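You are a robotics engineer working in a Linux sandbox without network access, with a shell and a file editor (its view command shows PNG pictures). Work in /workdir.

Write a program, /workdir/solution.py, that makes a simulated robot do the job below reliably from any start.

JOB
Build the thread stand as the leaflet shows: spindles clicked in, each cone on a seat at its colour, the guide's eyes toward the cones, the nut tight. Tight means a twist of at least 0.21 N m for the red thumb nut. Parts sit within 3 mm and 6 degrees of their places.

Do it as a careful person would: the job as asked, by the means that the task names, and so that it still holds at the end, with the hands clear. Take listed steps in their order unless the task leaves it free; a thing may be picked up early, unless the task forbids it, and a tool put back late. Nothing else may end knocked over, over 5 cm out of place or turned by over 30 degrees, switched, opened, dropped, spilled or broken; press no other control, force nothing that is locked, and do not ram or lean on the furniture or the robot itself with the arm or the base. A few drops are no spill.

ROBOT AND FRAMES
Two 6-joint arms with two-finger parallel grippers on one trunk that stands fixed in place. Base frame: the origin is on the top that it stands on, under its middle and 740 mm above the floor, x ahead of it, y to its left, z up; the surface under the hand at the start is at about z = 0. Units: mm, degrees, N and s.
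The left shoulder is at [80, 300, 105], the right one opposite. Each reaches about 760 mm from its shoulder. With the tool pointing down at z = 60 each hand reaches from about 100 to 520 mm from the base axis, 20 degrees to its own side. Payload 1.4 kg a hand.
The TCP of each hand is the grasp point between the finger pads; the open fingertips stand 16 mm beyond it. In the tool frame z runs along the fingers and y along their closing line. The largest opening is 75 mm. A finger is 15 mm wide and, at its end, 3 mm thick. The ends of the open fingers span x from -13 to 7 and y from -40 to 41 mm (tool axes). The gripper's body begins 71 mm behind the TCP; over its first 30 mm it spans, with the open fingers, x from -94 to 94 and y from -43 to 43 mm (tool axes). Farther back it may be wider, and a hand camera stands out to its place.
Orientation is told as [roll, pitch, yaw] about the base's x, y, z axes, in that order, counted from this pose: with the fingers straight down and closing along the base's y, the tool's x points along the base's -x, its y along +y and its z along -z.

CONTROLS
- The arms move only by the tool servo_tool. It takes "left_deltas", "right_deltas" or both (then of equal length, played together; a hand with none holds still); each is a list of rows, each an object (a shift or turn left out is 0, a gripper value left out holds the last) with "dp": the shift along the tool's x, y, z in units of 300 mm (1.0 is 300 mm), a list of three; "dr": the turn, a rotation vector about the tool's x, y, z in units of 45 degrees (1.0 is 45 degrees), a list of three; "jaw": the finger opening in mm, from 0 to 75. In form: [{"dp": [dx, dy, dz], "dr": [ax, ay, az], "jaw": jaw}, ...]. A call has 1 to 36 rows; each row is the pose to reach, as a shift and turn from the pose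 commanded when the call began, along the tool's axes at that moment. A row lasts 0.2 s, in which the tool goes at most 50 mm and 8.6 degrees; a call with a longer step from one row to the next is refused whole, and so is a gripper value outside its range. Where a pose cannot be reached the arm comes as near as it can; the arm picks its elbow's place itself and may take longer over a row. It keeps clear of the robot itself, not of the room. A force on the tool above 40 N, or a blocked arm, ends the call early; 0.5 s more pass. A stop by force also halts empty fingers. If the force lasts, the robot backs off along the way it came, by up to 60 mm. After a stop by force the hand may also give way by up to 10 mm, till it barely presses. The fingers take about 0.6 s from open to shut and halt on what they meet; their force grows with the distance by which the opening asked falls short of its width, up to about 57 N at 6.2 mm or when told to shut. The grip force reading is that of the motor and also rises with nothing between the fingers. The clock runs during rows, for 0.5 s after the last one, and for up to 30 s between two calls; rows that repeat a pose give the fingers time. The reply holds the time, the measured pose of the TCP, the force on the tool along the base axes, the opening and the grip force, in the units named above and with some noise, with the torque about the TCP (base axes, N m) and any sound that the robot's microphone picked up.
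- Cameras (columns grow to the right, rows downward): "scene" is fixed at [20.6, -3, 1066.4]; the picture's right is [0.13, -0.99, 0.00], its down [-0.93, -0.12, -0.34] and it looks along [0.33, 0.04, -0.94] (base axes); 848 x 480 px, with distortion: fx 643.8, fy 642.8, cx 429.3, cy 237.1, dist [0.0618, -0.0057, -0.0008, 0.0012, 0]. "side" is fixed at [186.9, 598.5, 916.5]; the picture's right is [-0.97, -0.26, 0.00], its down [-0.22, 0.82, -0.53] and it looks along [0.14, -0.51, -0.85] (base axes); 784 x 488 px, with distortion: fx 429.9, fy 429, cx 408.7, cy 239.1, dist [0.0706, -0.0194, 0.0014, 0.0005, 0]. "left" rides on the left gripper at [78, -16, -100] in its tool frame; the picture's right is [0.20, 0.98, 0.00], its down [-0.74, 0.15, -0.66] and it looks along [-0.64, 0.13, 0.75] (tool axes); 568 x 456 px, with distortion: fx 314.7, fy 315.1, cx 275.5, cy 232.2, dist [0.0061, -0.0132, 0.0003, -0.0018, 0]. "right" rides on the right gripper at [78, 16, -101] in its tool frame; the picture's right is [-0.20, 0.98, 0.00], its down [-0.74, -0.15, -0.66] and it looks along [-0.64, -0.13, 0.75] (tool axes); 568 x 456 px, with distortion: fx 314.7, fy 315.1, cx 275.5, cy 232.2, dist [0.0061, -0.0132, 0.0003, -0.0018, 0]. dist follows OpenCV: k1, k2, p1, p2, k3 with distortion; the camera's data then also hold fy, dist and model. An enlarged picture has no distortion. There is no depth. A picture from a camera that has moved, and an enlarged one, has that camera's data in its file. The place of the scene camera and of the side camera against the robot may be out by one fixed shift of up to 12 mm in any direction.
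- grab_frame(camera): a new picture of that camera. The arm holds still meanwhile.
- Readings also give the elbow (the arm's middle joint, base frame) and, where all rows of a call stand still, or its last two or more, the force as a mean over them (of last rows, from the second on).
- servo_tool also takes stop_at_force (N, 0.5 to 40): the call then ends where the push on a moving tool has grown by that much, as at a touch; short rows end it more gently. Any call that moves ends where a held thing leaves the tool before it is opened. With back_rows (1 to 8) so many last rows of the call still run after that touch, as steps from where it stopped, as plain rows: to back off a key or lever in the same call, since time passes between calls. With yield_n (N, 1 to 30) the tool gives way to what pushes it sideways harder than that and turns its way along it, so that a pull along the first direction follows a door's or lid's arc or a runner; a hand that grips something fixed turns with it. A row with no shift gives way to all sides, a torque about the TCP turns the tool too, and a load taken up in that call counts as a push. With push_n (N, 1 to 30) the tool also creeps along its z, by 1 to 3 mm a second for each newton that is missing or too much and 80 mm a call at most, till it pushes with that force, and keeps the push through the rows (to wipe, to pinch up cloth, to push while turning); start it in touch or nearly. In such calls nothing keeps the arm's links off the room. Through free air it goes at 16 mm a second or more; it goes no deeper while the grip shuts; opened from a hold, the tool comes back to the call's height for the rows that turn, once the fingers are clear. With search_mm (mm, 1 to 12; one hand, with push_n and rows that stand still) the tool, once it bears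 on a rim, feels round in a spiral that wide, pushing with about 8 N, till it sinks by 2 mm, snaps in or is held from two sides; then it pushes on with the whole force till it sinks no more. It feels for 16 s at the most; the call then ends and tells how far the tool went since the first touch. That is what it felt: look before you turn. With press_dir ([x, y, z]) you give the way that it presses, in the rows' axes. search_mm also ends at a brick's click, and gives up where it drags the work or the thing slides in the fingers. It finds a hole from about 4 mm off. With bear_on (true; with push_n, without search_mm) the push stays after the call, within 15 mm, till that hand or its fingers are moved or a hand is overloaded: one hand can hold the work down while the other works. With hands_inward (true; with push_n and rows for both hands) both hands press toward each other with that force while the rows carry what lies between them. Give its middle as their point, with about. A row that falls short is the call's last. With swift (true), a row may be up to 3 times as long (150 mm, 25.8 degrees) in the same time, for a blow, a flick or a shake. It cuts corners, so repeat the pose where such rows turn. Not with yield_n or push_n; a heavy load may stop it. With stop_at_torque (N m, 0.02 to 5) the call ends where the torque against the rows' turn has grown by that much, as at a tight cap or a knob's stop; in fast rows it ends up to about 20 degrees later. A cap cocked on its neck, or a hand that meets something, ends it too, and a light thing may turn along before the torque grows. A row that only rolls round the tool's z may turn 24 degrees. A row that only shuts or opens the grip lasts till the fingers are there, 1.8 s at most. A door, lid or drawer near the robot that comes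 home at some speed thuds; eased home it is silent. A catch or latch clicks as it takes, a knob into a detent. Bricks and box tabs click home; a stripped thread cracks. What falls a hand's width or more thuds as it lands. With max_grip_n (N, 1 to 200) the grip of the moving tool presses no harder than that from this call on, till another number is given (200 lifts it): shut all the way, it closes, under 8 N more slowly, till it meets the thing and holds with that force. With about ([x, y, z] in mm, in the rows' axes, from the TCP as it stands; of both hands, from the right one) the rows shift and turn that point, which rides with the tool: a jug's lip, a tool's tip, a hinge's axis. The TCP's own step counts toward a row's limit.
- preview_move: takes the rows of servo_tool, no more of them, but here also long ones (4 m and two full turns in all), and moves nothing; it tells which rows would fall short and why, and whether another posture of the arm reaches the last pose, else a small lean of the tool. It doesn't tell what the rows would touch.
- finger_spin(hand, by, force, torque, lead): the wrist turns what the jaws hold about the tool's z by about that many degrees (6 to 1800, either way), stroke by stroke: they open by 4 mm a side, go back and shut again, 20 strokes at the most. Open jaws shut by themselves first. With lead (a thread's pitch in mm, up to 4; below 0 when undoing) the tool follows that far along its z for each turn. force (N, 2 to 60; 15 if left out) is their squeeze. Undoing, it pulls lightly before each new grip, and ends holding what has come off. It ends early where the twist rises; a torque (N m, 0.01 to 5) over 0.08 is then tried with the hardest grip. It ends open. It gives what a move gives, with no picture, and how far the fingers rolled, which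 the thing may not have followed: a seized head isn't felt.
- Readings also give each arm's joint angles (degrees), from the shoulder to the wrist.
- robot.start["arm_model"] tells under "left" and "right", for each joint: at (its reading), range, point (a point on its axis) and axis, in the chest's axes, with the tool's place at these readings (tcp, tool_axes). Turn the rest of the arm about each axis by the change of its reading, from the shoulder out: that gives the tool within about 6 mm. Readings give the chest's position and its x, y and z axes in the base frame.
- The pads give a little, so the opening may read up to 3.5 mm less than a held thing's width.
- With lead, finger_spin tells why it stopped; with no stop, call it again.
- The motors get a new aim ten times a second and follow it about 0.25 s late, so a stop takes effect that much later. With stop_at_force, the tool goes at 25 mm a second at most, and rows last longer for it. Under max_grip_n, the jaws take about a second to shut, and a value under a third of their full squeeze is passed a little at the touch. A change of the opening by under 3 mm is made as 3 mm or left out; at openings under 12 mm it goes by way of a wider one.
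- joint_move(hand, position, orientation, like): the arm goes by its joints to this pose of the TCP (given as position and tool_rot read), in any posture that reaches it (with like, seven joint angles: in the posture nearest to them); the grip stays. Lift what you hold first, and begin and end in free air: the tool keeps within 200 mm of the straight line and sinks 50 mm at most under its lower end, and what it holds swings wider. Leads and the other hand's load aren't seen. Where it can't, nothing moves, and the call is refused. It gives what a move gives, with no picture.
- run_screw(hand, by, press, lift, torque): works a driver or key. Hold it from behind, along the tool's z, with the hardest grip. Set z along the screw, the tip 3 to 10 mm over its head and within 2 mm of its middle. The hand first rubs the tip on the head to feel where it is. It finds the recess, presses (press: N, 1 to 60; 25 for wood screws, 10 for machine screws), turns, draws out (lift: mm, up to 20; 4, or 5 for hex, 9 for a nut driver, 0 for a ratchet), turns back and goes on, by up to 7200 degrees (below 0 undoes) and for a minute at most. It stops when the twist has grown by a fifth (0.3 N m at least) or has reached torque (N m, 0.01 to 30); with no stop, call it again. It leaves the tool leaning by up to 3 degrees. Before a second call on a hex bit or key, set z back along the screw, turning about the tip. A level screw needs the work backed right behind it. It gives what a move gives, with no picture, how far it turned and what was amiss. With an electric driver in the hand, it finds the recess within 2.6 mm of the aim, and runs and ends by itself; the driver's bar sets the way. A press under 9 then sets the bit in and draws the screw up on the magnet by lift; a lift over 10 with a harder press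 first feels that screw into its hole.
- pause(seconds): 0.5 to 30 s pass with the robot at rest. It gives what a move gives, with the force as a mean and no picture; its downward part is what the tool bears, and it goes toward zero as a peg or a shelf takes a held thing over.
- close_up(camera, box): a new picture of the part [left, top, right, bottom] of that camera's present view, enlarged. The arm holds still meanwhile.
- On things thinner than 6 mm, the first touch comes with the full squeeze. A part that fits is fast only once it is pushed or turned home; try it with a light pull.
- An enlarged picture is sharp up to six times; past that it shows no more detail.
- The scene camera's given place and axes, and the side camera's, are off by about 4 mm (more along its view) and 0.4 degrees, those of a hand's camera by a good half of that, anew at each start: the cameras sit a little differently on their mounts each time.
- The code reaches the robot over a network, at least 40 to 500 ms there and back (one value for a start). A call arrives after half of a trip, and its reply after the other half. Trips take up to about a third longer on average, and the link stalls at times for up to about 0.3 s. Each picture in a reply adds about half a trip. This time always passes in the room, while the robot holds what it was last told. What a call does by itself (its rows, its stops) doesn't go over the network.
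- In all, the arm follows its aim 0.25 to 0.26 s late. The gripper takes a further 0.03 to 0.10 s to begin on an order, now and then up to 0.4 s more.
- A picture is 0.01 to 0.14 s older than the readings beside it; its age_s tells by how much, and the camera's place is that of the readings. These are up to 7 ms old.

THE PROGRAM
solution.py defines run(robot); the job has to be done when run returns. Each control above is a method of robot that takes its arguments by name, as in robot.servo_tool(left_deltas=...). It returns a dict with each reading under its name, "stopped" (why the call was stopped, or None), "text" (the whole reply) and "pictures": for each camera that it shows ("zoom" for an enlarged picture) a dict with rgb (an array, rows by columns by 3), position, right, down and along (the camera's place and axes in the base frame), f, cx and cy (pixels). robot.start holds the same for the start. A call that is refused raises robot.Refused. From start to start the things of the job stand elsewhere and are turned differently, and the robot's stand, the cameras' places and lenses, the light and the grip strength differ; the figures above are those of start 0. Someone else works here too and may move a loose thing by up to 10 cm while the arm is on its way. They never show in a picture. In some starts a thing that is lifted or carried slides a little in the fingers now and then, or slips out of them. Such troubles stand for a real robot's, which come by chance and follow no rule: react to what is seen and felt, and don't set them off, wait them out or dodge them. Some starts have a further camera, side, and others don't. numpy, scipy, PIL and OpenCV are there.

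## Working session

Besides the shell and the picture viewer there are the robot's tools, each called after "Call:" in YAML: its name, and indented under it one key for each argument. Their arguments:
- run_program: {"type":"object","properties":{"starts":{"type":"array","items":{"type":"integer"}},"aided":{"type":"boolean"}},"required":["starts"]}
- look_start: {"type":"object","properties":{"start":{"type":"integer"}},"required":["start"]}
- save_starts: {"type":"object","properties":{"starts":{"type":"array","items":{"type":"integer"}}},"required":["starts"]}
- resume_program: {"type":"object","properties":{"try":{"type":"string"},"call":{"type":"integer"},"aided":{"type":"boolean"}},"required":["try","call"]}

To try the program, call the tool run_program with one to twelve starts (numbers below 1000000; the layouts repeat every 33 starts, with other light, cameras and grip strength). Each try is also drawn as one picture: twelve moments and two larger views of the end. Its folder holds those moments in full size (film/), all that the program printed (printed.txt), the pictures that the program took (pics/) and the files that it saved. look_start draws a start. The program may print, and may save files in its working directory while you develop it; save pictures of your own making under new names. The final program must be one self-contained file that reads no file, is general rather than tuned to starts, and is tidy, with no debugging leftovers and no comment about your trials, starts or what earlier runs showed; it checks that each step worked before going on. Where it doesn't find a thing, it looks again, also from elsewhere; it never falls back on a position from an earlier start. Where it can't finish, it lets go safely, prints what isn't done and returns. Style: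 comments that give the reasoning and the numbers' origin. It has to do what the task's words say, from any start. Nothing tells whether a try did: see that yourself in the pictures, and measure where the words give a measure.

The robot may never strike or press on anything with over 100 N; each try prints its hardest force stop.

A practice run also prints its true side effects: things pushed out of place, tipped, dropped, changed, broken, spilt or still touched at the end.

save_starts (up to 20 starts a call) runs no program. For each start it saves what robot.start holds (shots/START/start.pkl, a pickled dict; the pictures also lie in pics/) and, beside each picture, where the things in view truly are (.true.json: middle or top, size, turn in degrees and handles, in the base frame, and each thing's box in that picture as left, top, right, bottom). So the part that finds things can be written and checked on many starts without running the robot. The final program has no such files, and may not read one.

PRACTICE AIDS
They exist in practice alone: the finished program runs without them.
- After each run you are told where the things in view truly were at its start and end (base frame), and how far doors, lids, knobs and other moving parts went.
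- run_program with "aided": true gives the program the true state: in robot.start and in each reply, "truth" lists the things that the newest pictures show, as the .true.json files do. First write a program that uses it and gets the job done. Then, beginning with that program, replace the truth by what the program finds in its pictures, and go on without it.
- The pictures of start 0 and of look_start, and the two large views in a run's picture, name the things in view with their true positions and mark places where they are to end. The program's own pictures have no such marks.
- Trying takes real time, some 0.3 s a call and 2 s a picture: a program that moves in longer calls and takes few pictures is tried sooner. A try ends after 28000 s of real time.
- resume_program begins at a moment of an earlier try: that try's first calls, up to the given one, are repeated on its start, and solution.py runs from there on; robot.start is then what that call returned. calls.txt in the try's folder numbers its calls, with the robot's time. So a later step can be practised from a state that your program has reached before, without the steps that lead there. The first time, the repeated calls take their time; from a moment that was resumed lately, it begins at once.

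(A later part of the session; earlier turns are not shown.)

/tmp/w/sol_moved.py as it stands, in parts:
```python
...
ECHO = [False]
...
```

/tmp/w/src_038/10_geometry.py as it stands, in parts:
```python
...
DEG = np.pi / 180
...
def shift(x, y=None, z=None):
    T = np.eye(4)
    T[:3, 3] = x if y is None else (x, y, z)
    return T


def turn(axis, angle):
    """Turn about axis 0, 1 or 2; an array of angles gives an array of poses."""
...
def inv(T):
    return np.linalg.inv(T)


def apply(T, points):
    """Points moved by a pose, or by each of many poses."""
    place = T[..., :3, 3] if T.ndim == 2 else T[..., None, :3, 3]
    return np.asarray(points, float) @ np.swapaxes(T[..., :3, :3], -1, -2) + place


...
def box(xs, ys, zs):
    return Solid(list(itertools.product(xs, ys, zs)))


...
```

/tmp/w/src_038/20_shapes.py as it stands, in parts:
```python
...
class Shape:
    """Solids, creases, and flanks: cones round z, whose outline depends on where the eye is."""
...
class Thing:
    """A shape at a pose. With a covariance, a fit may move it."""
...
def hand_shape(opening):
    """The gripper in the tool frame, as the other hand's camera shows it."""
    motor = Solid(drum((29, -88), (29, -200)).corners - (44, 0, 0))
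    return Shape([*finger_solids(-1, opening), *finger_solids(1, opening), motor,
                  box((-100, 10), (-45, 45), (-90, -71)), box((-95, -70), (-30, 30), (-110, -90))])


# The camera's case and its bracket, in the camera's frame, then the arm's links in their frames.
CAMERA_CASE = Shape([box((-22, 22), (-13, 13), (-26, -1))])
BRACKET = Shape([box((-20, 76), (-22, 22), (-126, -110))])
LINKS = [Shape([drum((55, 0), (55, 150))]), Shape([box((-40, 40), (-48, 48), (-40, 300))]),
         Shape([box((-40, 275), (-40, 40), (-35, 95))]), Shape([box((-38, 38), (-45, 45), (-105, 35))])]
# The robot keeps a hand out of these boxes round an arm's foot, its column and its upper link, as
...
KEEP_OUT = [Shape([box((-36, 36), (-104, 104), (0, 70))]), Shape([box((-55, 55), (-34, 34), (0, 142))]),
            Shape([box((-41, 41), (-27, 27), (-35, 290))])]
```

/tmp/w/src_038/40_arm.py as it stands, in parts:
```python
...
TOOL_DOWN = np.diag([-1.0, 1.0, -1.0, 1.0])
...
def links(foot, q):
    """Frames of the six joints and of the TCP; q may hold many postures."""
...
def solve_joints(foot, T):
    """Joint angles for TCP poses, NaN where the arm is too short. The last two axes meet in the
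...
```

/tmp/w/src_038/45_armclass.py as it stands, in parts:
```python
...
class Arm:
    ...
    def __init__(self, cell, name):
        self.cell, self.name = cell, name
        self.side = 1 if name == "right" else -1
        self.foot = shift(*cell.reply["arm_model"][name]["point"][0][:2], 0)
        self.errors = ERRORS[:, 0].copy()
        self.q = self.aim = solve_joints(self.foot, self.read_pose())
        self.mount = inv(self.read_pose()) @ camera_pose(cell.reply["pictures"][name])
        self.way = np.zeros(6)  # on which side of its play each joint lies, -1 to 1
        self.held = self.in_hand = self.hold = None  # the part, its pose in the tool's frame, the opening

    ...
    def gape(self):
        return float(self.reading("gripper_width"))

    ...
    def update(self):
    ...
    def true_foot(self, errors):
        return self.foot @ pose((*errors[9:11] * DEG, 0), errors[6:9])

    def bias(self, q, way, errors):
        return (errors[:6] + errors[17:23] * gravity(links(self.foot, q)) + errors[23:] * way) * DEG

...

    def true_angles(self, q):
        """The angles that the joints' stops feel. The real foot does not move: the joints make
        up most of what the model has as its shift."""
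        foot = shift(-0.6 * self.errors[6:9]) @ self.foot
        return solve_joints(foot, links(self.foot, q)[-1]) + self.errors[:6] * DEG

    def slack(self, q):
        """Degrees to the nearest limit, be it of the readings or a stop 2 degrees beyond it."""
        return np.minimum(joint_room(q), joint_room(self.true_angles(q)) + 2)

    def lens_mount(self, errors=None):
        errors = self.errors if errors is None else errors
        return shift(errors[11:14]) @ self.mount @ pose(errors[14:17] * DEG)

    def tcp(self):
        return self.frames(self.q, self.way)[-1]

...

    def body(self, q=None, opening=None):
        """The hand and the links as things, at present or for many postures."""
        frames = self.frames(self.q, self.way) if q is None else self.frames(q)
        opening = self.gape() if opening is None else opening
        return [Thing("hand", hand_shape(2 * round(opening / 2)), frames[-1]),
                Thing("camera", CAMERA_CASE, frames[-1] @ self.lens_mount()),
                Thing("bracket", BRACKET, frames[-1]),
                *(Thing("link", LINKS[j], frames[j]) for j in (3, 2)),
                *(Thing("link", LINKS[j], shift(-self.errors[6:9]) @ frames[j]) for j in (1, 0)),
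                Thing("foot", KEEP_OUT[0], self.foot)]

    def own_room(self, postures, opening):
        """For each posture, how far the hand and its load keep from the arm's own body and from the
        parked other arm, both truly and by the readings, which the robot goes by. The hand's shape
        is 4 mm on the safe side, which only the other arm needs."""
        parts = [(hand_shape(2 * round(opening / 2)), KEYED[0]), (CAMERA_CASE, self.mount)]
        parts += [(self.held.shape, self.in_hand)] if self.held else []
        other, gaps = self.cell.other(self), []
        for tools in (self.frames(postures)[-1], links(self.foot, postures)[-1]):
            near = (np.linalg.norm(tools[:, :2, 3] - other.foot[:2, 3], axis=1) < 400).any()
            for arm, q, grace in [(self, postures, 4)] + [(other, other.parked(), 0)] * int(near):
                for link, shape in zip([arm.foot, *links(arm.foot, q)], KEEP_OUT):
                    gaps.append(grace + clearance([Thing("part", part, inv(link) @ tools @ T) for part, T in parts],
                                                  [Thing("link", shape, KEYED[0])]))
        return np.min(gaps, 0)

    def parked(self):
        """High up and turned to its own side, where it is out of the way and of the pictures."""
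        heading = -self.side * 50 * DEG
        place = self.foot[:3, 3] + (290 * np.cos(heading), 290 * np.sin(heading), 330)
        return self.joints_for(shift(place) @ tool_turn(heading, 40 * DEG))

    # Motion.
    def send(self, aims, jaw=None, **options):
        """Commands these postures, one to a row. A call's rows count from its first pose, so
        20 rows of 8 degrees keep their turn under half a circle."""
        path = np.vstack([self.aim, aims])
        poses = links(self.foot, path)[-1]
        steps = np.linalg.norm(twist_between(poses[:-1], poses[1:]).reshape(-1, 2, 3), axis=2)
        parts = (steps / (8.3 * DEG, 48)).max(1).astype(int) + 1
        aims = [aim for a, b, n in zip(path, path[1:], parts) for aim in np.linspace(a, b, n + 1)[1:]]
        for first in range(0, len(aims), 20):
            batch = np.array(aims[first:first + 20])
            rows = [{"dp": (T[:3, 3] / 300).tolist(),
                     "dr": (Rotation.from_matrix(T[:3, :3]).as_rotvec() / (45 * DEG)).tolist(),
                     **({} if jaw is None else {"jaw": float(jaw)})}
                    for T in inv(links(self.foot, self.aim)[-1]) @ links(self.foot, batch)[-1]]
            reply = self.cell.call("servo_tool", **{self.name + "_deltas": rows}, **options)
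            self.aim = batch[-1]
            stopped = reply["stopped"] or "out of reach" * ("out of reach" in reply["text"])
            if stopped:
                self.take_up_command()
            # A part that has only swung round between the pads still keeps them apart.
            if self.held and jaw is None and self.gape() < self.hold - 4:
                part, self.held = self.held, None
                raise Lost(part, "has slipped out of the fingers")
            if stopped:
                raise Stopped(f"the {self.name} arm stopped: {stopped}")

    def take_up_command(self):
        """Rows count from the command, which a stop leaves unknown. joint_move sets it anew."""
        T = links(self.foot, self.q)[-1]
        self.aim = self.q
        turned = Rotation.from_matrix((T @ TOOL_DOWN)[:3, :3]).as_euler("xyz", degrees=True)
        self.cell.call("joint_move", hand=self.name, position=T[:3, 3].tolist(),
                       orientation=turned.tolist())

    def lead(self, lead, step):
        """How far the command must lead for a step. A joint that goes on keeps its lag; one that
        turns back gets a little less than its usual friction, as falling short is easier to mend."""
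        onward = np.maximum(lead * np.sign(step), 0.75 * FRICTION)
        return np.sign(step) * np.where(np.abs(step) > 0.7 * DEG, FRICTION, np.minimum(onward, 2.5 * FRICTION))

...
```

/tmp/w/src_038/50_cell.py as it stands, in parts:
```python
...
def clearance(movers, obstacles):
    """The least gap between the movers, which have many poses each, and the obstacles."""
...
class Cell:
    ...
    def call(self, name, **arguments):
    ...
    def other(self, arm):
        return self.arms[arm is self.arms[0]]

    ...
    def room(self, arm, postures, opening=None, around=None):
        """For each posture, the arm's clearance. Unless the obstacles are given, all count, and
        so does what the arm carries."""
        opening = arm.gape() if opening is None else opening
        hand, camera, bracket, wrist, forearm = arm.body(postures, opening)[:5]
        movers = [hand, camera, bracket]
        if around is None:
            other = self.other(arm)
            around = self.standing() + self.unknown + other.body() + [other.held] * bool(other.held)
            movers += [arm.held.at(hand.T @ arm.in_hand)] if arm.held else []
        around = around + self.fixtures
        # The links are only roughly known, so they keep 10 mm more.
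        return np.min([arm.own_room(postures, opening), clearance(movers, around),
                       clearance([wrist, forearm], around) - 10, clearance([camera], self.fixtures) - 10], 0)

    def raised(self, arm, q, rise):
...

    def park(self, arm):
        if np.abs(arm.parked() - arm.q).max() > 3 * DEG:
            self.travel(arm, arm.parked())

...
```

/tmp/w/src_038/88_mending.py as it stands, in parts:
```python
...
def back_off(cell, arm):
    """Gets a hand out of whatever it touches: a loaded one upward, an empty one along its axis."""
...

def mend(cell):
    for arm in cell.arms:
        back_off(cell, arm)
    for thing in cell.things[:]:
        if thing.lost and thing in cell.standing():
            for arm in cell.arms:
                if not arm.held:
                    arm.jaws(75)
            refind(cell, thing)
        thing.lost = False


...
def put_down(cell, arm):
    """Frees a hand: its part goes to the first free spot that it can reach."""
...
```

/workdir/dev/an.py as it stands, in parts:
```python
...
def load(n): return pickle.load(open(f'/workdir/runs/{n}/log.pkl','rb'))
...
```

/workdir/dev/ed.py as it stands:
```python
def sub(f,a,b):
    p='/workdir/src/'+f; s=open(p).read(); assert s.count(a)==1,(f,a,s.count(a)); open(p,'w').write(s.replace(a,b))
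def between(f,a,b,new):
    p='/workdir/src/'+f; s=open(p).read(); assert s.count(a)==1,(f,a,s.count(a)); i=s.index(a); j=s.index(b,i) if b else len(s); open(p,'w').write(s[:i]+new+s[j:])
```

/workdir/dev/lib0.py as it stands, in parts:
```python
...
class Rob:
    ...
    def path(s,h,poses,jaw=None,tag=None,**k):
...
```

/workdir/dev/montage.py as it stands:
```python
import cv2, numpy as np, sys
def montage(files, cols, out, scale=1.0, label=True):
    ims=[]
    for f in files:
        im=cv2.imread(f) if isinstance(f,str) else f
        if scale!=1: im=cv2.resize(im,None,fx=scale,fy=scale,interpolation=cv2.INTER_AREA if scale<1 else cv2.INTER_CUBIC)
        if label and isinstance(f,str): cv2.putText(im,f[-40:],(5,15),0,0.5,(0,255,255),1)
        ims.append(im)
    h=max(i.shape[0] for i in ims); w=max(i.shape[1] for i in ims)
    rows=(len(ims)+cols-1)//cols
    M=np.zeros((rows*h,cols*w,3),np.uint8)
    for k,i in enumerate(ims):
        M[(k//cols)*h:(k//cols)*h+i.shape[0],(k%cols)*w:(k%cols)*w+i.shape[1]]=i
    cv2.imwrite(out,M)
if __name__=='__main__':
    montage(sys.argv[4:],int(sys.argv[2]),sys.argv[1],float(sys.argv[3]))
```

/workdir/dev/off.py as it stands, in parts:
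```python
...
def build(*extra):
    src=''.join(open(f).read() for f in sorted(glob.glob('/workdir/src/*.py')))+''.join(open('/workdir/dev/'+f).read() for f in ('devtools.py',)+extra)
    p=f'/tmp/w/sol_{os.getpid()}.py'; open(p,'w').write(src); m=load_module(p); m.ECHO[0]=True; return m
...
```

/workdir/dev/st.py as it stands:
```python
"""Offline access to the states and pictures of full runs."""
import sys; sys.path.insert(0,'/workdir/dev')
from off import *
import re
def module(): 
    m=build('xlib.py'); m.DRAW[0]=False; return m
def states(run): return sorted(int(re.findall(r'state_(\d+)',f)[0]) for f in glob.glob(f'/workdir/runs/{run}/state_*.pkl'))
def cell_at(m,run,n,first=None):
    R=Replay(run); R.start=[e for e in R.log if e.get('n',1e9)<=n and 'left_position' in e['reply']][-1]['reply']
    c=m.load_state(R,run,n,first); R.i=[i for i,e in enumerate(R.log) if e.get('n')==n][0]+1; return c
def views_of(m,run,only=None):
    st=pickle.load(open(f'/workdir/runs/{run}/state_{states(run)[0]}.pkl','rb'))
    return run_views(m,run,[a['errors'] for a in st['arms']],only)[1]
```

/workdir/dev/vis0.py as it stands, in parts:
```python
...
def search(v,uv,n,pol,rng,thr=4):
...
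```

View /tmp/w/arm.png

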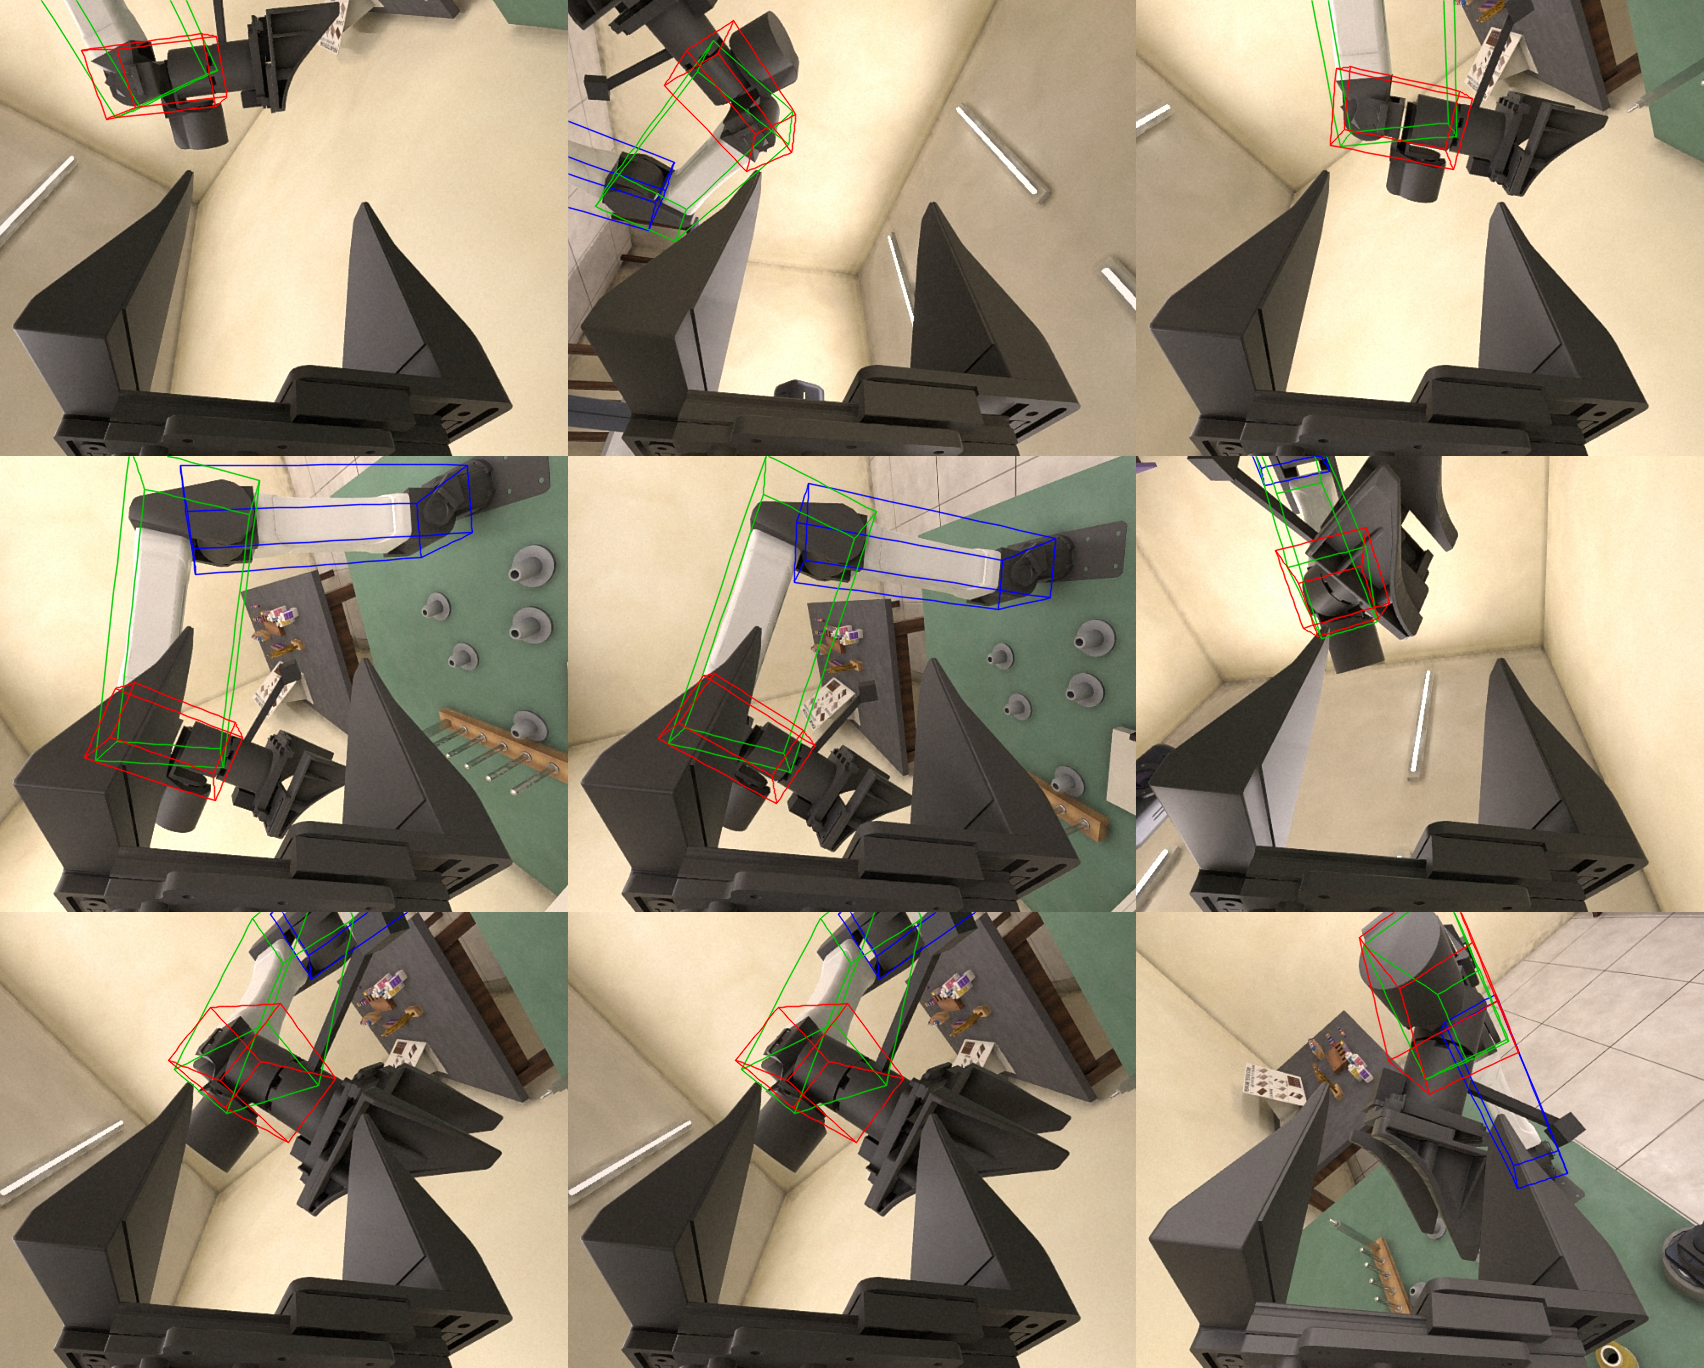

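```bash
cd /workdir; cat > /tmp/w/h5.py <<'E'
import sys; sys.path.insert(0,'/workdir/dev')
from st import *
m=module(); m.ECHO[0]=False; DEG=m.DEG; np.set_printoptions(precision=1,suppress=True)
m.FAR=120.
for run,ns in (('038_start61',(642,643,)),('038_start65',(278,))):
    L=pickle.load(open(f'runs/{run}/log.pkl','rb'))
    n0=max(s for s in states(run) if s<=ns[0])
    c=cell_at(m,run,n0)
    mast=[t for t in c.things if t.name=='mast'][0]; print(mast.T[:3,3])
    for e in L['log']:
        if e.get('n') in ns and 'left_position' in e['reply']:
            c.reply=e['reply']; [a.update() for a in c.arms]
            l,r=c.arms
            top=m.apply(mast.T,np.array([(0,0,193.)]))
            for f in (0,0.6,1):
                q=m.solve_joints(m.shift(-f*r.errors[6:9])@r.foot, m.links(r.foot,r.q)[-1]); q=q+r.bias(r.q,r.way,r.errors)
                fr=m.links(m.shift(-f*r.errors[6:9])@r.true_foot(r.errors),q)
                print(e['n'],f,q/DEG,*[m.apply(m.inv(fr[j]),top)[0] for j in (1,2,3)], fr[-1][:3,3]-r.tcp()[:3,3])
E
python3 /tmp/w/h5.py; ls /tmp/w/*.py | tail -30
```

```text
[ 302.  -204.5    5.8]
642 0 [ 25.7  54.3  50.   57.8 -19.6 -63.5] [ 52.6 -15.8 239.1] [ 24.3 -15.8 -52.8] [-246.9  -15.8   22.1] [-0. -0.  0.]
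642 0.6 [ 25.4  58.6  43.   60.7 -19.8 -63.9] [ 43.9 -17.7 249.2] [ 19.1 -17.7 -42.2] [-247.   -17.7   21.4] [-0.2  0.1  0. ]
642 1 [ 25.1  62.   37.2  63.3 -19.9 -64.1] [ 35.  -18.9 256.3] [ 15.  -18.9 -32.5] [-247.   -18.9   20.9] [-0.3  0.2  0.1]
643 0 [ 25.8  54.4  35.5  70.6 -19.6 -63.7] [ 52.1 -15.8 239.2] [ 10.1 -15.8 -56.8] [-260.3  -15.8  -32.2] [ 0. -0.  0.]
643 0.6 [ 25.4  61.9  22.2  76.6 -19.7 -64.1] [ 29.6 -17.7 251.3] [ -0.6 -17.7 -32.2] [-260.2  -17.7  -32.9] [-0.2  0.1 -0. ]
643 1 [ 25.1   nan   nan   nan -19.8 -64.3] [nan nan nan] [nan nan nan] [nan nan nan] [nan nan nan]
[ 485.3 -413.3    7. ]
278 0 [-16.   19.9 102.   48.8   8.6  58.7] [367.6  14.1 224.6] [367.8  14.1  37.8] [ 77.7  14.1 -97.6] [0. 0. 0.]
278 0.6 [-16.5  20.1 101.7  48.7   8.5  58.1] [367.9  14.9 226.3] [367.8  14.9  37.8] [ 77.6  14.9 -97.8] [ 0. -0.  0.]
278 1 [-16.9  20.3 101.6  48.6   8.4  57.7] [368.   15.5 227.4] [367.9  15.5  37.9] [ 77.5  15.5 -97.9] [ 0.1 -0.1  0. ]
/tmp/w/sol_3204.py
/tmp/w/sol_3207.py
/tmp/w/sol_3224.py
/tmp/w/sol_3446.py
/tmp/w/sol_3469.py
/tmp/w/sol_3490.py
/tmp/w/sol_3593.py
/tmp/w/sol_3639.py
/tmp/w/sol_3774.py
/tmp/w/sol_3896.py
/tmp/w/sol_3916.py
/tmp/w/sol_3919.py
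/tmp/w/sol_4021.py
/tmp/w/sol_4039.py
/tmp/w/sol_4168.py
/tmp/w/sol_4265.py
/tmp/w/sol_4814.py
/tmp/w/sol_4835.py
/tmp/w/sol_4911.py
/tmp/w/sol_5077.py
/tmp/w/sol_5100.py
/tmp/w/sol_5105.py
/tmp/w/sol_5123.py
/tmp/w/sol_5143.py
/tmp/w/sol_5164.py
/tmp/w/sol_5304.py
/tmp/w/sol_9277.py
/tmp/w/sol_moved.py
/tmp/w/t.py
/tmp/w/w1.py
```

```bash
cd /workdir; cat > /tmp/w/h6.py <<'E'
import sys; sys.path.insert(0,'/workdir/dev')
from off import *
import re,glob
m=build('xlib.py'); m.FAR=150.; DEG=m.DEG; np.set_printoptions(precision=0,suppress=True)
f=glob.glob('runs/039*/prev.pkl')[0]
out,arms=pickle.load(open(f,'rb')); print(len(out)); 
import collections
S=[]
for name,qs,jaw,sq,sj,text in out:
    k=re.search(r'rows? (\d+)[^\n]*other arm',text)
    if k: S.append((name,qs,jaw,sq,sj,int(k.group(1))-1))
print(len(S)); print(out[0][-1][:300]); print(out[5][-1][:300])
pickle.dump((S,arms),open('/tmp/w/S.pkl','wb'))
def parts(name,q,jaw,L):
    foot,mount=arms[name]; fr=m.links(foot,q)
    return [m.Thing("hand", m.hand_shape(jaw), fr[-1]), m.Thing("camera", m.CAMERA_CASE, fr[-1] @ mount), m.Thing("bracket", m.BRACKET, fr[-1]), *(m.Thing(n, L[j], fr[j]) for n,j in (('wrist',3),('fore',2),('upper',1)))]
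B=lambda *a: m.Shape([m.box(*a)])
for label,L in (('old',m.LINKS),('bbox',[None,m.LINKS[1],m.LINKS[2],B((-35,85),(-38,38),(-105,35))]),('two',[None,m.LINKS[1],m.LINKS[2],m.Shape([m.box((-35,35),(-38,38),(-105,35)),m.box((35,85),(-32,32),(-105,-40))])])):
    R=collections.defaultdict(list)
    for name,qs,jaw,sq,sj,k in S:
        A=parts(name,qs[k:k+1],jaw,L); Bs=parts('left' if name=='right' else 'right',sq,sj,L)
        g=min((m.clearance([a],[b])[0],*sorted((a.name,b.name))) for a in A for b in Bs)
        R[g[1:]].append(g[0])
    print(label)
    for k,v in sorted(R.items()): 
        if len(v)>3: print('  ',k,len(v),np.percentile(v,(0,10,50,90,100)))
E
python3 /tmp/w/h6.py
```

```text
630
259
every row is in reach
right hand would fall short: row 31, 32, 33, 34, 35, 36 (row 31: the arm would meet the other arm; short by 5.0 mm and 1.0 degrees; no clear posture reaches the last pose from here; it does with the tool turned by [-6.0, 13.0, -3.0] degrees about the base axes)
old
   ('camera', 'hand') 5 [-12.  -8.  -1.   6.   7.]
   ('fore', 'hand') 23 [-8. -4.  7. 14. 30.]
   ('hand', 'hand') 40 [-13. -10.  -1.  14.  69.]
   ('hand', 'wrist') 185 [-15.  -9.  -1.   7.  25.]
bbox
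   ('camera', 'hand') 5 [-12.  -8.  -1.   6.   7.]
   ('fore', 'hand') 46 [-10.  -4.   2.  10.  17.]
   ('hand', 'hand') 34 [-13. -11.  -2.   2.  69.]
   ('hand', 'wrist') 164 [-18. -11.  -3.   4.  14.]
two
   ('camera', 'hand') 5 [-12.  -8.  -1.   6.   7.]
   ('camera', 'wrist') 4 [-5. -4.  2.  9. 11.]
   ('fore', 'hand') 55 [-10.  -4.   1.  10.  30.]
   ('hand', 'hand') 33 [-13. -11.  -3.   2.  69.]
   ('hand', 'wrist') 157 [-15. -10.  -2.   5.  12.]
```

```bash
cd /workdir; python3 - <<'E'
import sys; sys.path.insert(0,'dev')
from ed import *
sub('20_shapes.py',"""         Shape([box((-40, 275), (-40, 40), (-35, 95))]), Shape([box((-38, 38), (-45, 45), (-105, 35))])]""",
"""         Shape([box((-40, 275), (-40, 40), (-35, 95))]), Shape([box((-35, 85), (-40, 40), (-105, 35))])]""")
between('45_armclass.py',"    def body(self, q=None, opening=None):","    def own_room",'''    def body(self, q=None, opening=None):
        """The hand and the links as things, at present or for many postures. With the arm near
        straight, a small shift of the foot moves the elbow a lot."""
        frames = self.frames(self.q, self.way) if q is None else self.frames(q)
        opening = self.gape() if opening is None else opening
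        foot = self.real_shift() @ self.true_foot(self.errors)
        real = np.array(links(foot, solve_joints(foot, frames[-1])))
        real = np.where(np.isnan(real), frames, real)
        return [Thing("hand", hand_shape(2 * round(opening / 2)), frames[-1]),
                Thing("camera", CAMERA_CASE, frames[-1] @ self.lens_mount()),
                Thing("bracket", BRACKET, frames[-1]),
                *(Thing("link", LINKS[j], real[j]) for j in (3, 2, 1, 0)),
                Thing("foot", KEEP_OUT[0], self.foot)]

''')
between('45_armclass.py',"    def true_angles(self, q):","    def slack",'''    def real_shift(self):
        """The real foot does not move: the joints make up most of what the model has as its shift."""
        return shift(-0.6 * self.errors[6:9])

    def true_angles(self, q):
        """The angles that the joints' stops feel."""
        return solve_joints(self.real_shift() @ self.foot, links(self.foot, q)[-1]) + self.errors[:6] * DEG

''')
E
python3 /tmp/w/h1.py 2>&1 | tail -14; python3 /tmp/w/h2.py 2>&1 | head -40
```

```text
errors [-0.1  0.4 -0.5  2.9  0.8 -0.4 13.5  2.9 -3.9  0.  -0.9 -0.7 -2.9 -1.3 -0.2  0.   0.1] [ 0.3  0.6 -1.1  3.9  1.4  0.8 16.3  1.7 -6.1 -0.  -1.   0.1  1.4 -4.   0.   0.3  0.3]
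true
    hand [57, 120, 120, 120, 120]
    camera [120, 120, 120, 120, 120]
    bracket [115, 120, 120, 120, 120]
    link [10, 120, 80, 74, 74]
    link [42, 120, 120, 120, 120]
read [ 1.1 -5.5  5. ] [-12.2  13.6   8.1]
    hand [52, 120, 115, 105, 118]
    camera [120, 120, 120, 120, 120]
    bracket [104, 120, 120, 120, 120]
    link [4, 120, 76, 68, 72]
    link [47, 120, 120, 120, 120]
hand pt [-100.  -68.  -50.] in wrist frame [ 86.5  30.2 -82.9] tool frame [-132.4   23.3 -155.8]
== 038_start65 271
277 L [50.9 -8.1 67.3 78.5 -1.4  1.4] R [-15.   18.8 101.4  50.7  12.5  56.2] [ 412.1 -394.3   39.9] elbow [162.0, -327.0, 355.2]
      wrist [(-2, 'mast'), (120, 'bar'), (120, 'base')]
      fore [(77, 'mast'), (120, 'bar'), (120, 'base')]
      upper [(41, 'seat'), (64, 'table'), (90, 'base')]
278 L [50.9 -8.1 67.3 78.5 -1.4  1.4] R [-15.1  18.8 102.   49.1  12.2  56.4] [ 415.6 -395.4   37.7] elbow [162.0, -327.0, 355.2]
      wrist [(-1, 'mast'), (120, 'bar'), (120, 'base')]
      fore [(74, 'mast'), (120, 'bar'), (120, 'base')]
      upper [(41, 'seat'), (64, 'table'), (90, 'base')]
283 L [50.9 -8.1 67.3 78.5 -1.4  1.4] R [-14.9  19.  102.   48.7  12.3  56.2] [ 417.2 -395.6   37.1] elbow [162.0, -327.0, 355.2]
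      wrist [(-1, 'mast'), (120, 'bar'), (120, 'base')]
      fore [(73, 'mast'), (120, 'bar'), (120, 'base')]
      upper [(41, 'seat'), (64, 'table'), (91, 'base')]
289 L [51.  -8.1 67.2 78.5 -1.4  1.4] R [-13.   16.1  91.2  68.8  12.5  58.2] [ 392.5 -377.1   98.6] elbow [150.9, -321.2, 358.9]
      wrist [(45, 'mast'), (120, 'bar'), (120, 'base')]
      fore [(75, 'mast'), (120, 'bar'), (120, 'base')]
      upper [(40, 'seat'), (66, 'table'), (91, 'base')]
290 L [51.  -8.1 67.2 78.5 -1.4  1.4] R [-13.   16.1  91.2  68.9  12.6  58.2] [ 392.1 -376.9   98.8] elbow [150.9, -321.2, 358.9]
      wrist [(45, 'mast'), (120, 'bar'), (120, 'base')]
      fore [(75, 'mast'), (120, 'bar'), (120, 'base')]
      upper [(40, 'seat'), (66, 'table'), (91, 'base')]
== 038_start61 632
642 L [51.2 -7.7 66.4 78.9  0.9  1.6] R [ 25.   53.4  50.4  53.3 -22.4 -64.4] [558.7 -45.   19.3] elbow [270.0, -202.0, 263.0]
      wrist [(63, 'leaflet'), (71, 'teal cone'), (97, 'spindle')]
      fore [(7, 'mast'), (47, 'teal cone'), (55, 'pink cone')]
      upper [(25, 'mast'), (43, 'purple cone'), (57, 'table')]
643 L [51.3 -7.7 66.4 78.9  0.9  1.6] R [ 25.2  53.5  35.9  66.2 -22.3 -64.6] [557.4 -44.9  83.3] elbow [269.8, -201.1, 262.3]
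      wrist [(87, 'teal cone'), (101, 'leaflet'), (120, 'bar')]
      fore [(7, 'mast'), (65, 'purple cone'), (68, 'yellow cone')]
      upper [(14, 'mast'), (40, 'purple cone'), (58, 'table')]
644 L [51.3 -7.8 66.5 78.9  0.9  1.6] R [28.5 -2.7 72.3 84.8  6.2 20.1] [ 312.1 -175.5  267.1] elbow [65.9, -295.8, 369.0]
      wrist [(120, 'bar'), (120, 'base'), (120, 'black cone')]
      fore [(120, 'bar'), (120, 'base'), (120, 'black cone')]
      upper [(61, 'base'), (71, 'table'), (120, 'bar')]
645 L [51.3 -7.8 66.5 78.9  0.9  1.6] R [ 29.6 -13.5  90.3  82.   14.   43.2] [ 278.  -199.6  231.1] elbow [23.9, -320.0, 362.0]
      wrist [(120, 'bar'), (120, 'base'), (120, 'black cone')]
      fore [(120, 'bar'), (120, 'base'), (120, 'black cone')]
      upper [(56, 'base'), (64, 'table'), (116, 'seat')]
== 033_start80 347
356 L [-77.9  48.5  59.6  32.5   6.8   6.3] R [-49.7  -7.2  66.6  79.9   0.2   2.4] [ 244.4 -523.1  328. ] elbow [52.0, -290.0, 366.9]
```

```bash
cd /workdir; python3 - <<'E'
import sys; sys.path.insert(0,'dev')
from ed import *
sub('20_shapes.py',"box((-40, 275), (-40, 40), (-35, 95))","box((-40, 275), (-40, 40), (-38, 95))")
sub('20_shapes.py',"# The camera's case and its bracket, in the camera's frame, then the arm's links in their frames.",
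"# The camera's case in the camera's frame, its bracket in the tool's, and boxes round the column, the\n# upper arm, the forearm and the wrist with its motor, each in its own frame.")
sub('45_armclass.py',"""            if stopped:
                self.take_up_command()
""","""            if stopped:
                self.aim, self.astray = self.q, True
            if self.astray:
                self.take_up_command()
""")
between('45_armclass.py',"    def take_up_command(self):","    def lead(self",'''    def take_up_command(self):
        """Rows count from the command, which a stop leaves unknown. joint_move sets it anew; where
        that is refused, as close to the other arm, it has to wait till after the next move."""
        q, T = self.q, links(self.foot, self.q)[-1]
        turned = Rotation.from_matrix((T @ TOOL_DOWN)[:3, :3]).as_euler("xyz", degrees=True)
        with contextlib.suppress(Trouble):
            self.cell.call("joint_move", hand=self.name, position=T[:3, 3].tolist(), orientation=turned.tolist())
            self.aim, self.astray = q, False

''')
sub('45_armclass.py',"""        self.mount = inv(""","""        self.astray = False  # whether the robot's command may differ from the aim
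        self.mount = inv(""")
sub('50_cell.py',"hand, camera, bracket, wrist, forearm = arm.body(postures, opening)[:5]","hand, camera, bracket, wrist, forearm, upper_arm = arm.body(postures, opening)[:6]")
sub('50_cell.py',"""        around = around + self.fixtures
        # The links are only roughly known, so they keep 10 mm more.
        return np.min([arm.own_room(postures, opening), clearance(movers, around),
                       clearance([wrist, forearm], around) - 10, clearance([camera], self.fixtures) - 10], 0)
""","""        # The upper arm begins too low to keep out of all unknown room.
        known, around = [thing for thing in around if thing not in self.unknown], around + self.fixtures
        # The outer links swing and are only roughly known, so they keep 10 mm more.
        return np.min([arm.own_room(postures, opening), clearance(movers, around), clearance([upper_arm], known),
                       clearance([wrist, forearm], around) - 10, clearance([camera], self.fixtures) - 10], 0)
""")
sub('50_cell.py',"""    def park(self, arm):
        if np.abs(arm.parked() - arm.q).max() > 3 * DEG:
""","""    def park(self, arm):
        if not arm.is_parked():
""")
sub('45_armclass.py',"""    # Motion.
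""","""    def is_parked(self):
        return np.abs(self.parked() - self.q).max() < 3 * DEG

    # Motion.
""")
sub('88_mending.py',"""def mend(cell):
    for arm in cell.arms:
        back_off(cell, arm)
""",'''def disengage(cell):
    """Frees both hands. If both are at work, an empty one leaves; as either may be in the other's
    way, each gets a second turn."""
    for arm in 2 * sorted(cell.arms, key=lambda arm: bool(arm.held)):
        with contextlib.suppress(Trouble):
            back_off(cell, arm)
            if not arm.held and not cell.other(arm).is_parked():
                cell.park(arm)


def mend(cell):
    disengage(cell)
''')
sub('88_mending.py',"""    for arm in cell.arms:
        with contextlib.suppress(Trouble):
            back_off(cell, arm)
        put_down(cell, arm)
""","""    disengage(cell)
    for arm in cell.arms:
        put_down(cell, arm)
""")
E
grep -n "body(" src/*.py | grep -v "def body" | cut -c1-170; cat src/85_nut.py
```

```text
src/50_cell.py:83:        return [part for arm in self.arms for part in arm.body()
src/50_cell.py:103:        hand, camera, bracket, wrist, forearm, upper_arm = arm.body(postures, opening)[:6]
src/50_cell.py:107:            around = self.standing() + self.unknown + other.body() + [other.held] * bool(other.held)
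src/50_cell.py:202:        hand, _, _, *arm_links = arm.body(q)
src/50_cell.py:206:        seen[seen] = ~hidden(points[seen], T[:3, 3], [hand, *arm_links, *self.other(arm).body(), *things])
src/50_cell.py:231:            above = clearance(arm.body(batch)[:2], [canopy(105)])
src/65_planning.py:194:        bodies = [arm.body(way[0], grip.width + GAPE) for arm, way, grip in zip(arms, ways, grips)]
src/65_planning.py:264:    around = [*around, *cell.fixtures[1:], *(link for arm in cell.arms for link in arm.body()[-2:])]
src/70_handling.py:194:    blockers = [*cell.standing(), *arm.body()]
src/70_handling.py:199:    with cell.avoiding([part for q in ahead[joint_room(ahead) > 0] for part in arm.body(q, 60)[:6]]):
src/88_mending.py:53:            view.ignore([known[0], *(arm.body()[-1] for arm in cell.arms)])


# ----------------------------------------------------------------------------------------------
# The nut. No wrist can point straight down at that height, so the tilted hand swings round the
# stud, stroke by stroke. The thread is right-handed, with a pitch of 1 mm.
# ----------------------------------------------------------------------------------------------
TIGHT = 0.21 + 0.14  # N m: the job's twist, and a margin for what the joints' friction hides
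MAST_PLAY = 4  # degrees each way, for 14 mm in a socket of 15
AJAR = 44  # the opening that clears the nut's corners on the way back


def stroke_span(cell, arm, grip, nut):
    """The widest span of headings (degrees, low to high) through which a grip can turn the nut."""
    headings = np.arange(0, 360, 5)
    q = arm.joints_for(np.stack([nut.T @ shift(0, 0, h) @ turn(2, headings * DEG) @ grip.pose for h in (1, 9)], 1))
    free = arm.slack(q).min(1) > 4
    if free.any():
        free[free] = cell.room(arm, q[free, 0], AJAR, cell.standing(nut)) > 2.5
    # Two rounds, as a span may pass zero.
    runs = [list(run) for is_free, run in itertools.groupby(range(2 * len(free)), lambda k: free[k % len(free)])
            if is_free]
    widest = max(runs, key=len, default=[0])
    # Strokes of over 90 degrees would save little.
    spare = max(5 * (widest[-1] - widest[0]) - 90, 0) / 2
    return 5 * widest[0] + spare, 5 * widest[-1] - spare


def sight_nut(view, nut, bar, others):
    """Measures the bar, which may have turned in its play, and then the nut on the stud above it.
    Returns both as seen."""
    seen_bar, seen_nut = bar.at(bar.T), nut.at(nut.T)
    sweep([view], seen_bar, turn(2, np.arange(-12, 12.1) * DEG), 4, 1, [*others, seen_nut])
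    seen_bar.cov = spread(seen_bar.T, (0.3, 0.3, 3), (2, 2, 1.5))
    fit([view], [seen_bar], 2, [*others, seen_nut])
    seen_nut.T = seen_bar.T @ shift(0, 0, 12 + 7)
    sweep([view], seen_nut, KEYED, 9, 0.5, [*others, seen_bar], [UP])
    seen_nut.cov = spread(seen_nut.T, (1, 1, 0.01), (0.4, 0.4, 3))
    fit([view], [seen_nut], 2, [*others, seen_bar])
    note("nut", [view], [seen_nut, seen_bar], apply(inv(seen_bar.T), seen_nut.T[:3, 3]) - 12 * UP)
    if seen_bar.support < MATCH:
        raise Trouble("the bar does not show clearly")
    if seen_nut.support < MATCH:
        raise Lost(nut, "is not on the stud")
    return seen_nut, seen_bar


class Strokes:
    """An arm's strokes round the stud. Headings are in degrees and fall as the nut goes down."""

    def __init__(self, cell, nut, bar):
        self.cell, self.nut, self.bar = cell, nut, bar
        self.goal = nut.T = nut.site.target.T @ nut.site.pose
        self.height = self.askew = 7.0
        spans = [(*stroke_span(cell, arm, grip, nut), arm, grip)
                 for arm in cell.arms for grip in KINDS[NUT].grips if grip.cost < 1]
        self.low, self.high, self.arm, self.grip = max(
            spans, key=lambda span: span[1] - span[0] - np.linalg.norm(span[2].tcp()[:3, 3] - nut.T[:3, 3]) / 30
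            + cell.random.uniform(0, 20 * cell.whim))
        if self.high - self.low < 20:
            raise Trouble("no hand has room to turn the nut")
        self.middle = (self.low + self.high) / 2
        note("strokes", self.arm.name, self.low, self.high, self.arm.joints_for(self.tool(self.high)) / DEG)

    def tool(self, heading):
        return self.goal @ shift(0, 0, self.height + 1) @ turn(2, np.multiply(heading, DEG)) @ self.grip.pose

    def heading(self):
        return self.middle + yaw_of(self.grip.pose @ inv(self.tool(self.middle)) @ self.arm.tcp() @ inv(self.grip.pose)) / DEG

    def come(self):
        arm, T = self.arm, self.tool(self.middle)
        self.cell.park(self.cell.other(arm))
        self.cell.travel(arm, arm.joints_for(T @ shift(0, 0, -free_length(arm, T, -T[:3, 2], 40))), AJAR)
        arm.glide(T, 12)

    def swing(self, heading, jaw, step=8.0, wait=1, **options):
        """Returns the twist (N m) with which the hand then turns the nut down."""
        start = self.heading()
        headings = np.linspace(start, heading, int(abs(heading - start) / step) + 2)[1:]
        self.arm.follow(self.arm.joints_for(self.tool(headings)), jaw, wait, **options)
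        lever = self.goal[:3, 3] + 10 * UP - self.arm.tcp()[:3, 3]
        twist = self.arm.reading("wrist_torque") - np.cross(lever, self.arm.reading("contact_force")) / 1000
        note("swing", self.heading(), jaw, float(twist[2]), self.arm.reading("wrist_torque"), self.arm.reading("contact_force"),
             self.arm.gape(), twist_between(self.tool(self.heading()), self.arm.tcp()))
        return twist[2]

    def look(self):
        """With the fingers open: measures the nut's height, the stud's place and the bar's turn."""
        cell = self.cell
        view = cell.view(self.arm, self.goal[:3, 3], 150)
        self.nut.T = shift(UP * self.height) @ self.goal
        nut, bar = sight_nut(view, self.nut, self.bar, cell.standing(self.nut, self.bar))
        self.bar.T, self.height = bar.T, max(apply(inv(bar.T), nut.T[:3, 3])[2] - 12, 0)
        self.goal = level(*(nut.T[:3, 3] - UP * self.height), yaw_of(self.goal))
        self.askew = wrap(yaw_of(bar.T) - yaw_of(cell.things[0].T)) / DEG

    def run_down(self):
        """Quick strokes till the twist rises with the nut down on the bar, which the pictures tell
        to about a mm. Returns the twist of the free nut."""
        twists, span, stopped = [], self.high - self.low, False
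        for _ in range(15):
            self.swing(self.middle, AJAR)
            self.look()
            if self.height < (1.6 if stopped else 0.1):
                return np.median(twists) if twists else 0.1
            for _ in range(int(np.clip(self.height * 360 / span, 1, 900 / span))):
                self.swing(self.high, AJAR)
                try:
                    twists.append(self.swing(self.low, 0, max_grip_n=40, stop_at_torque=0.3))
                    self.height, stopped = max(self.height - span / 400, 0), False
                except Stopped:
                    stopped = True
                    break
        raise Trouble("the nut does not run down the stud")

    def slacken(self):
        """Undoes the nut by 70 degrees, which frees the bar; each stroke loses 8 to the mast's play."""
        for _ in range(int(np.ceil(70 / (self.high - self.low - 8)))):
            self.swing(self.low, AJAR)
            self.swing(self.high, 0, max_grip_n=60)
        self.swing(self.middle, AJAR)
        self.look()

    def tighten(self, free):
        """Turns on by 8 degrees at a time, till the twist is high enough."""
        for _ in range(int(600 / (self.high - self.low)) + 1):
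            self.swing(self.high, AJAR)
            self.arm.jaws(0, 6, max_grip_n=60)
            for heading in np.arange(self.high - 8, self.low - 1, -8):
                if self.swing(heading, 0, 3, 0) - free >= TIGHT:
                    return
        raise Trouble("the nut does not get tight")

    def square_up(self):
        """Turning the nut drags the mast round by its play, and the clamped bar with it. They are
        turned back with a grip that is too light to undo the nut."""
        for attempt in range(5):
            self.arm.ramp([self.arm.q])
            self.arm.jaws(AJAR)
            self.look()
            if abs(self.askew) < 2.5 + attempt / 2:
                return
            self.arm.jaws(0, 8, max_grip_n=10)
            self.swing(self.heading() - 0.7 * self.askew, 0, 1.5, 0)
        raise Trouble("the bar stands askew")


def turn_bar(cell, bar, degrees):
    """Takes the bar beside the nut and turns it on the mast."""
    grips = bar_grips((-108, -36, 36, 108), (0,), 20, 12) + KINDS[BAR].grips
    options = stances(cell, bar, bar.T, 0, cell.standing(bar), itertools.product(cell.arms, grips), True)
    note("PLAN turn bar", degrees, sorted(round(cost, 1) for cost, _ in options.values())[:3])
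    for arm, grip in sorted(options, key=lambda option: options[option][0])[:1]:
        cell.park(cell.other(arm))
        take_hold(cell, arm, bar, grip)
        try:
            arm.glide(bar.T @ turn(2, degrees * DEG) @ inv(arm.in_hand), 4)
        finally:
            let_go(arm)


def screw_down(cell, nut, bar):
    strokes = Strokes(cell, nut, bar)
    strokes.come()
    free = strokes.run_down()
    # The strokes jog the loose bar round to the end of its play, all of 6 degrees, so it is set
    # square on the mast before it is clamped. Undoing leaves the mast at its own end of play.
    # If that has failed twice, the mast's play has to make up for it.
    strokes.slacken()
    if abs(strokes.askew - MAST_PLAY) > 2 and cell.whim < 1:
        draw_back(strokes.arm, nut)
        turn_bar(cell, bar, MAST_PLAY - strokes.askew)
        strokes.come()
        strokes.look()
    strokes.tighten(free)
    strokes.square_up()
    if strokes.height > 1.8:
        raise Trouble("the nut is stuck above the bar")
    draw_back(strokes.arm, nut)
```

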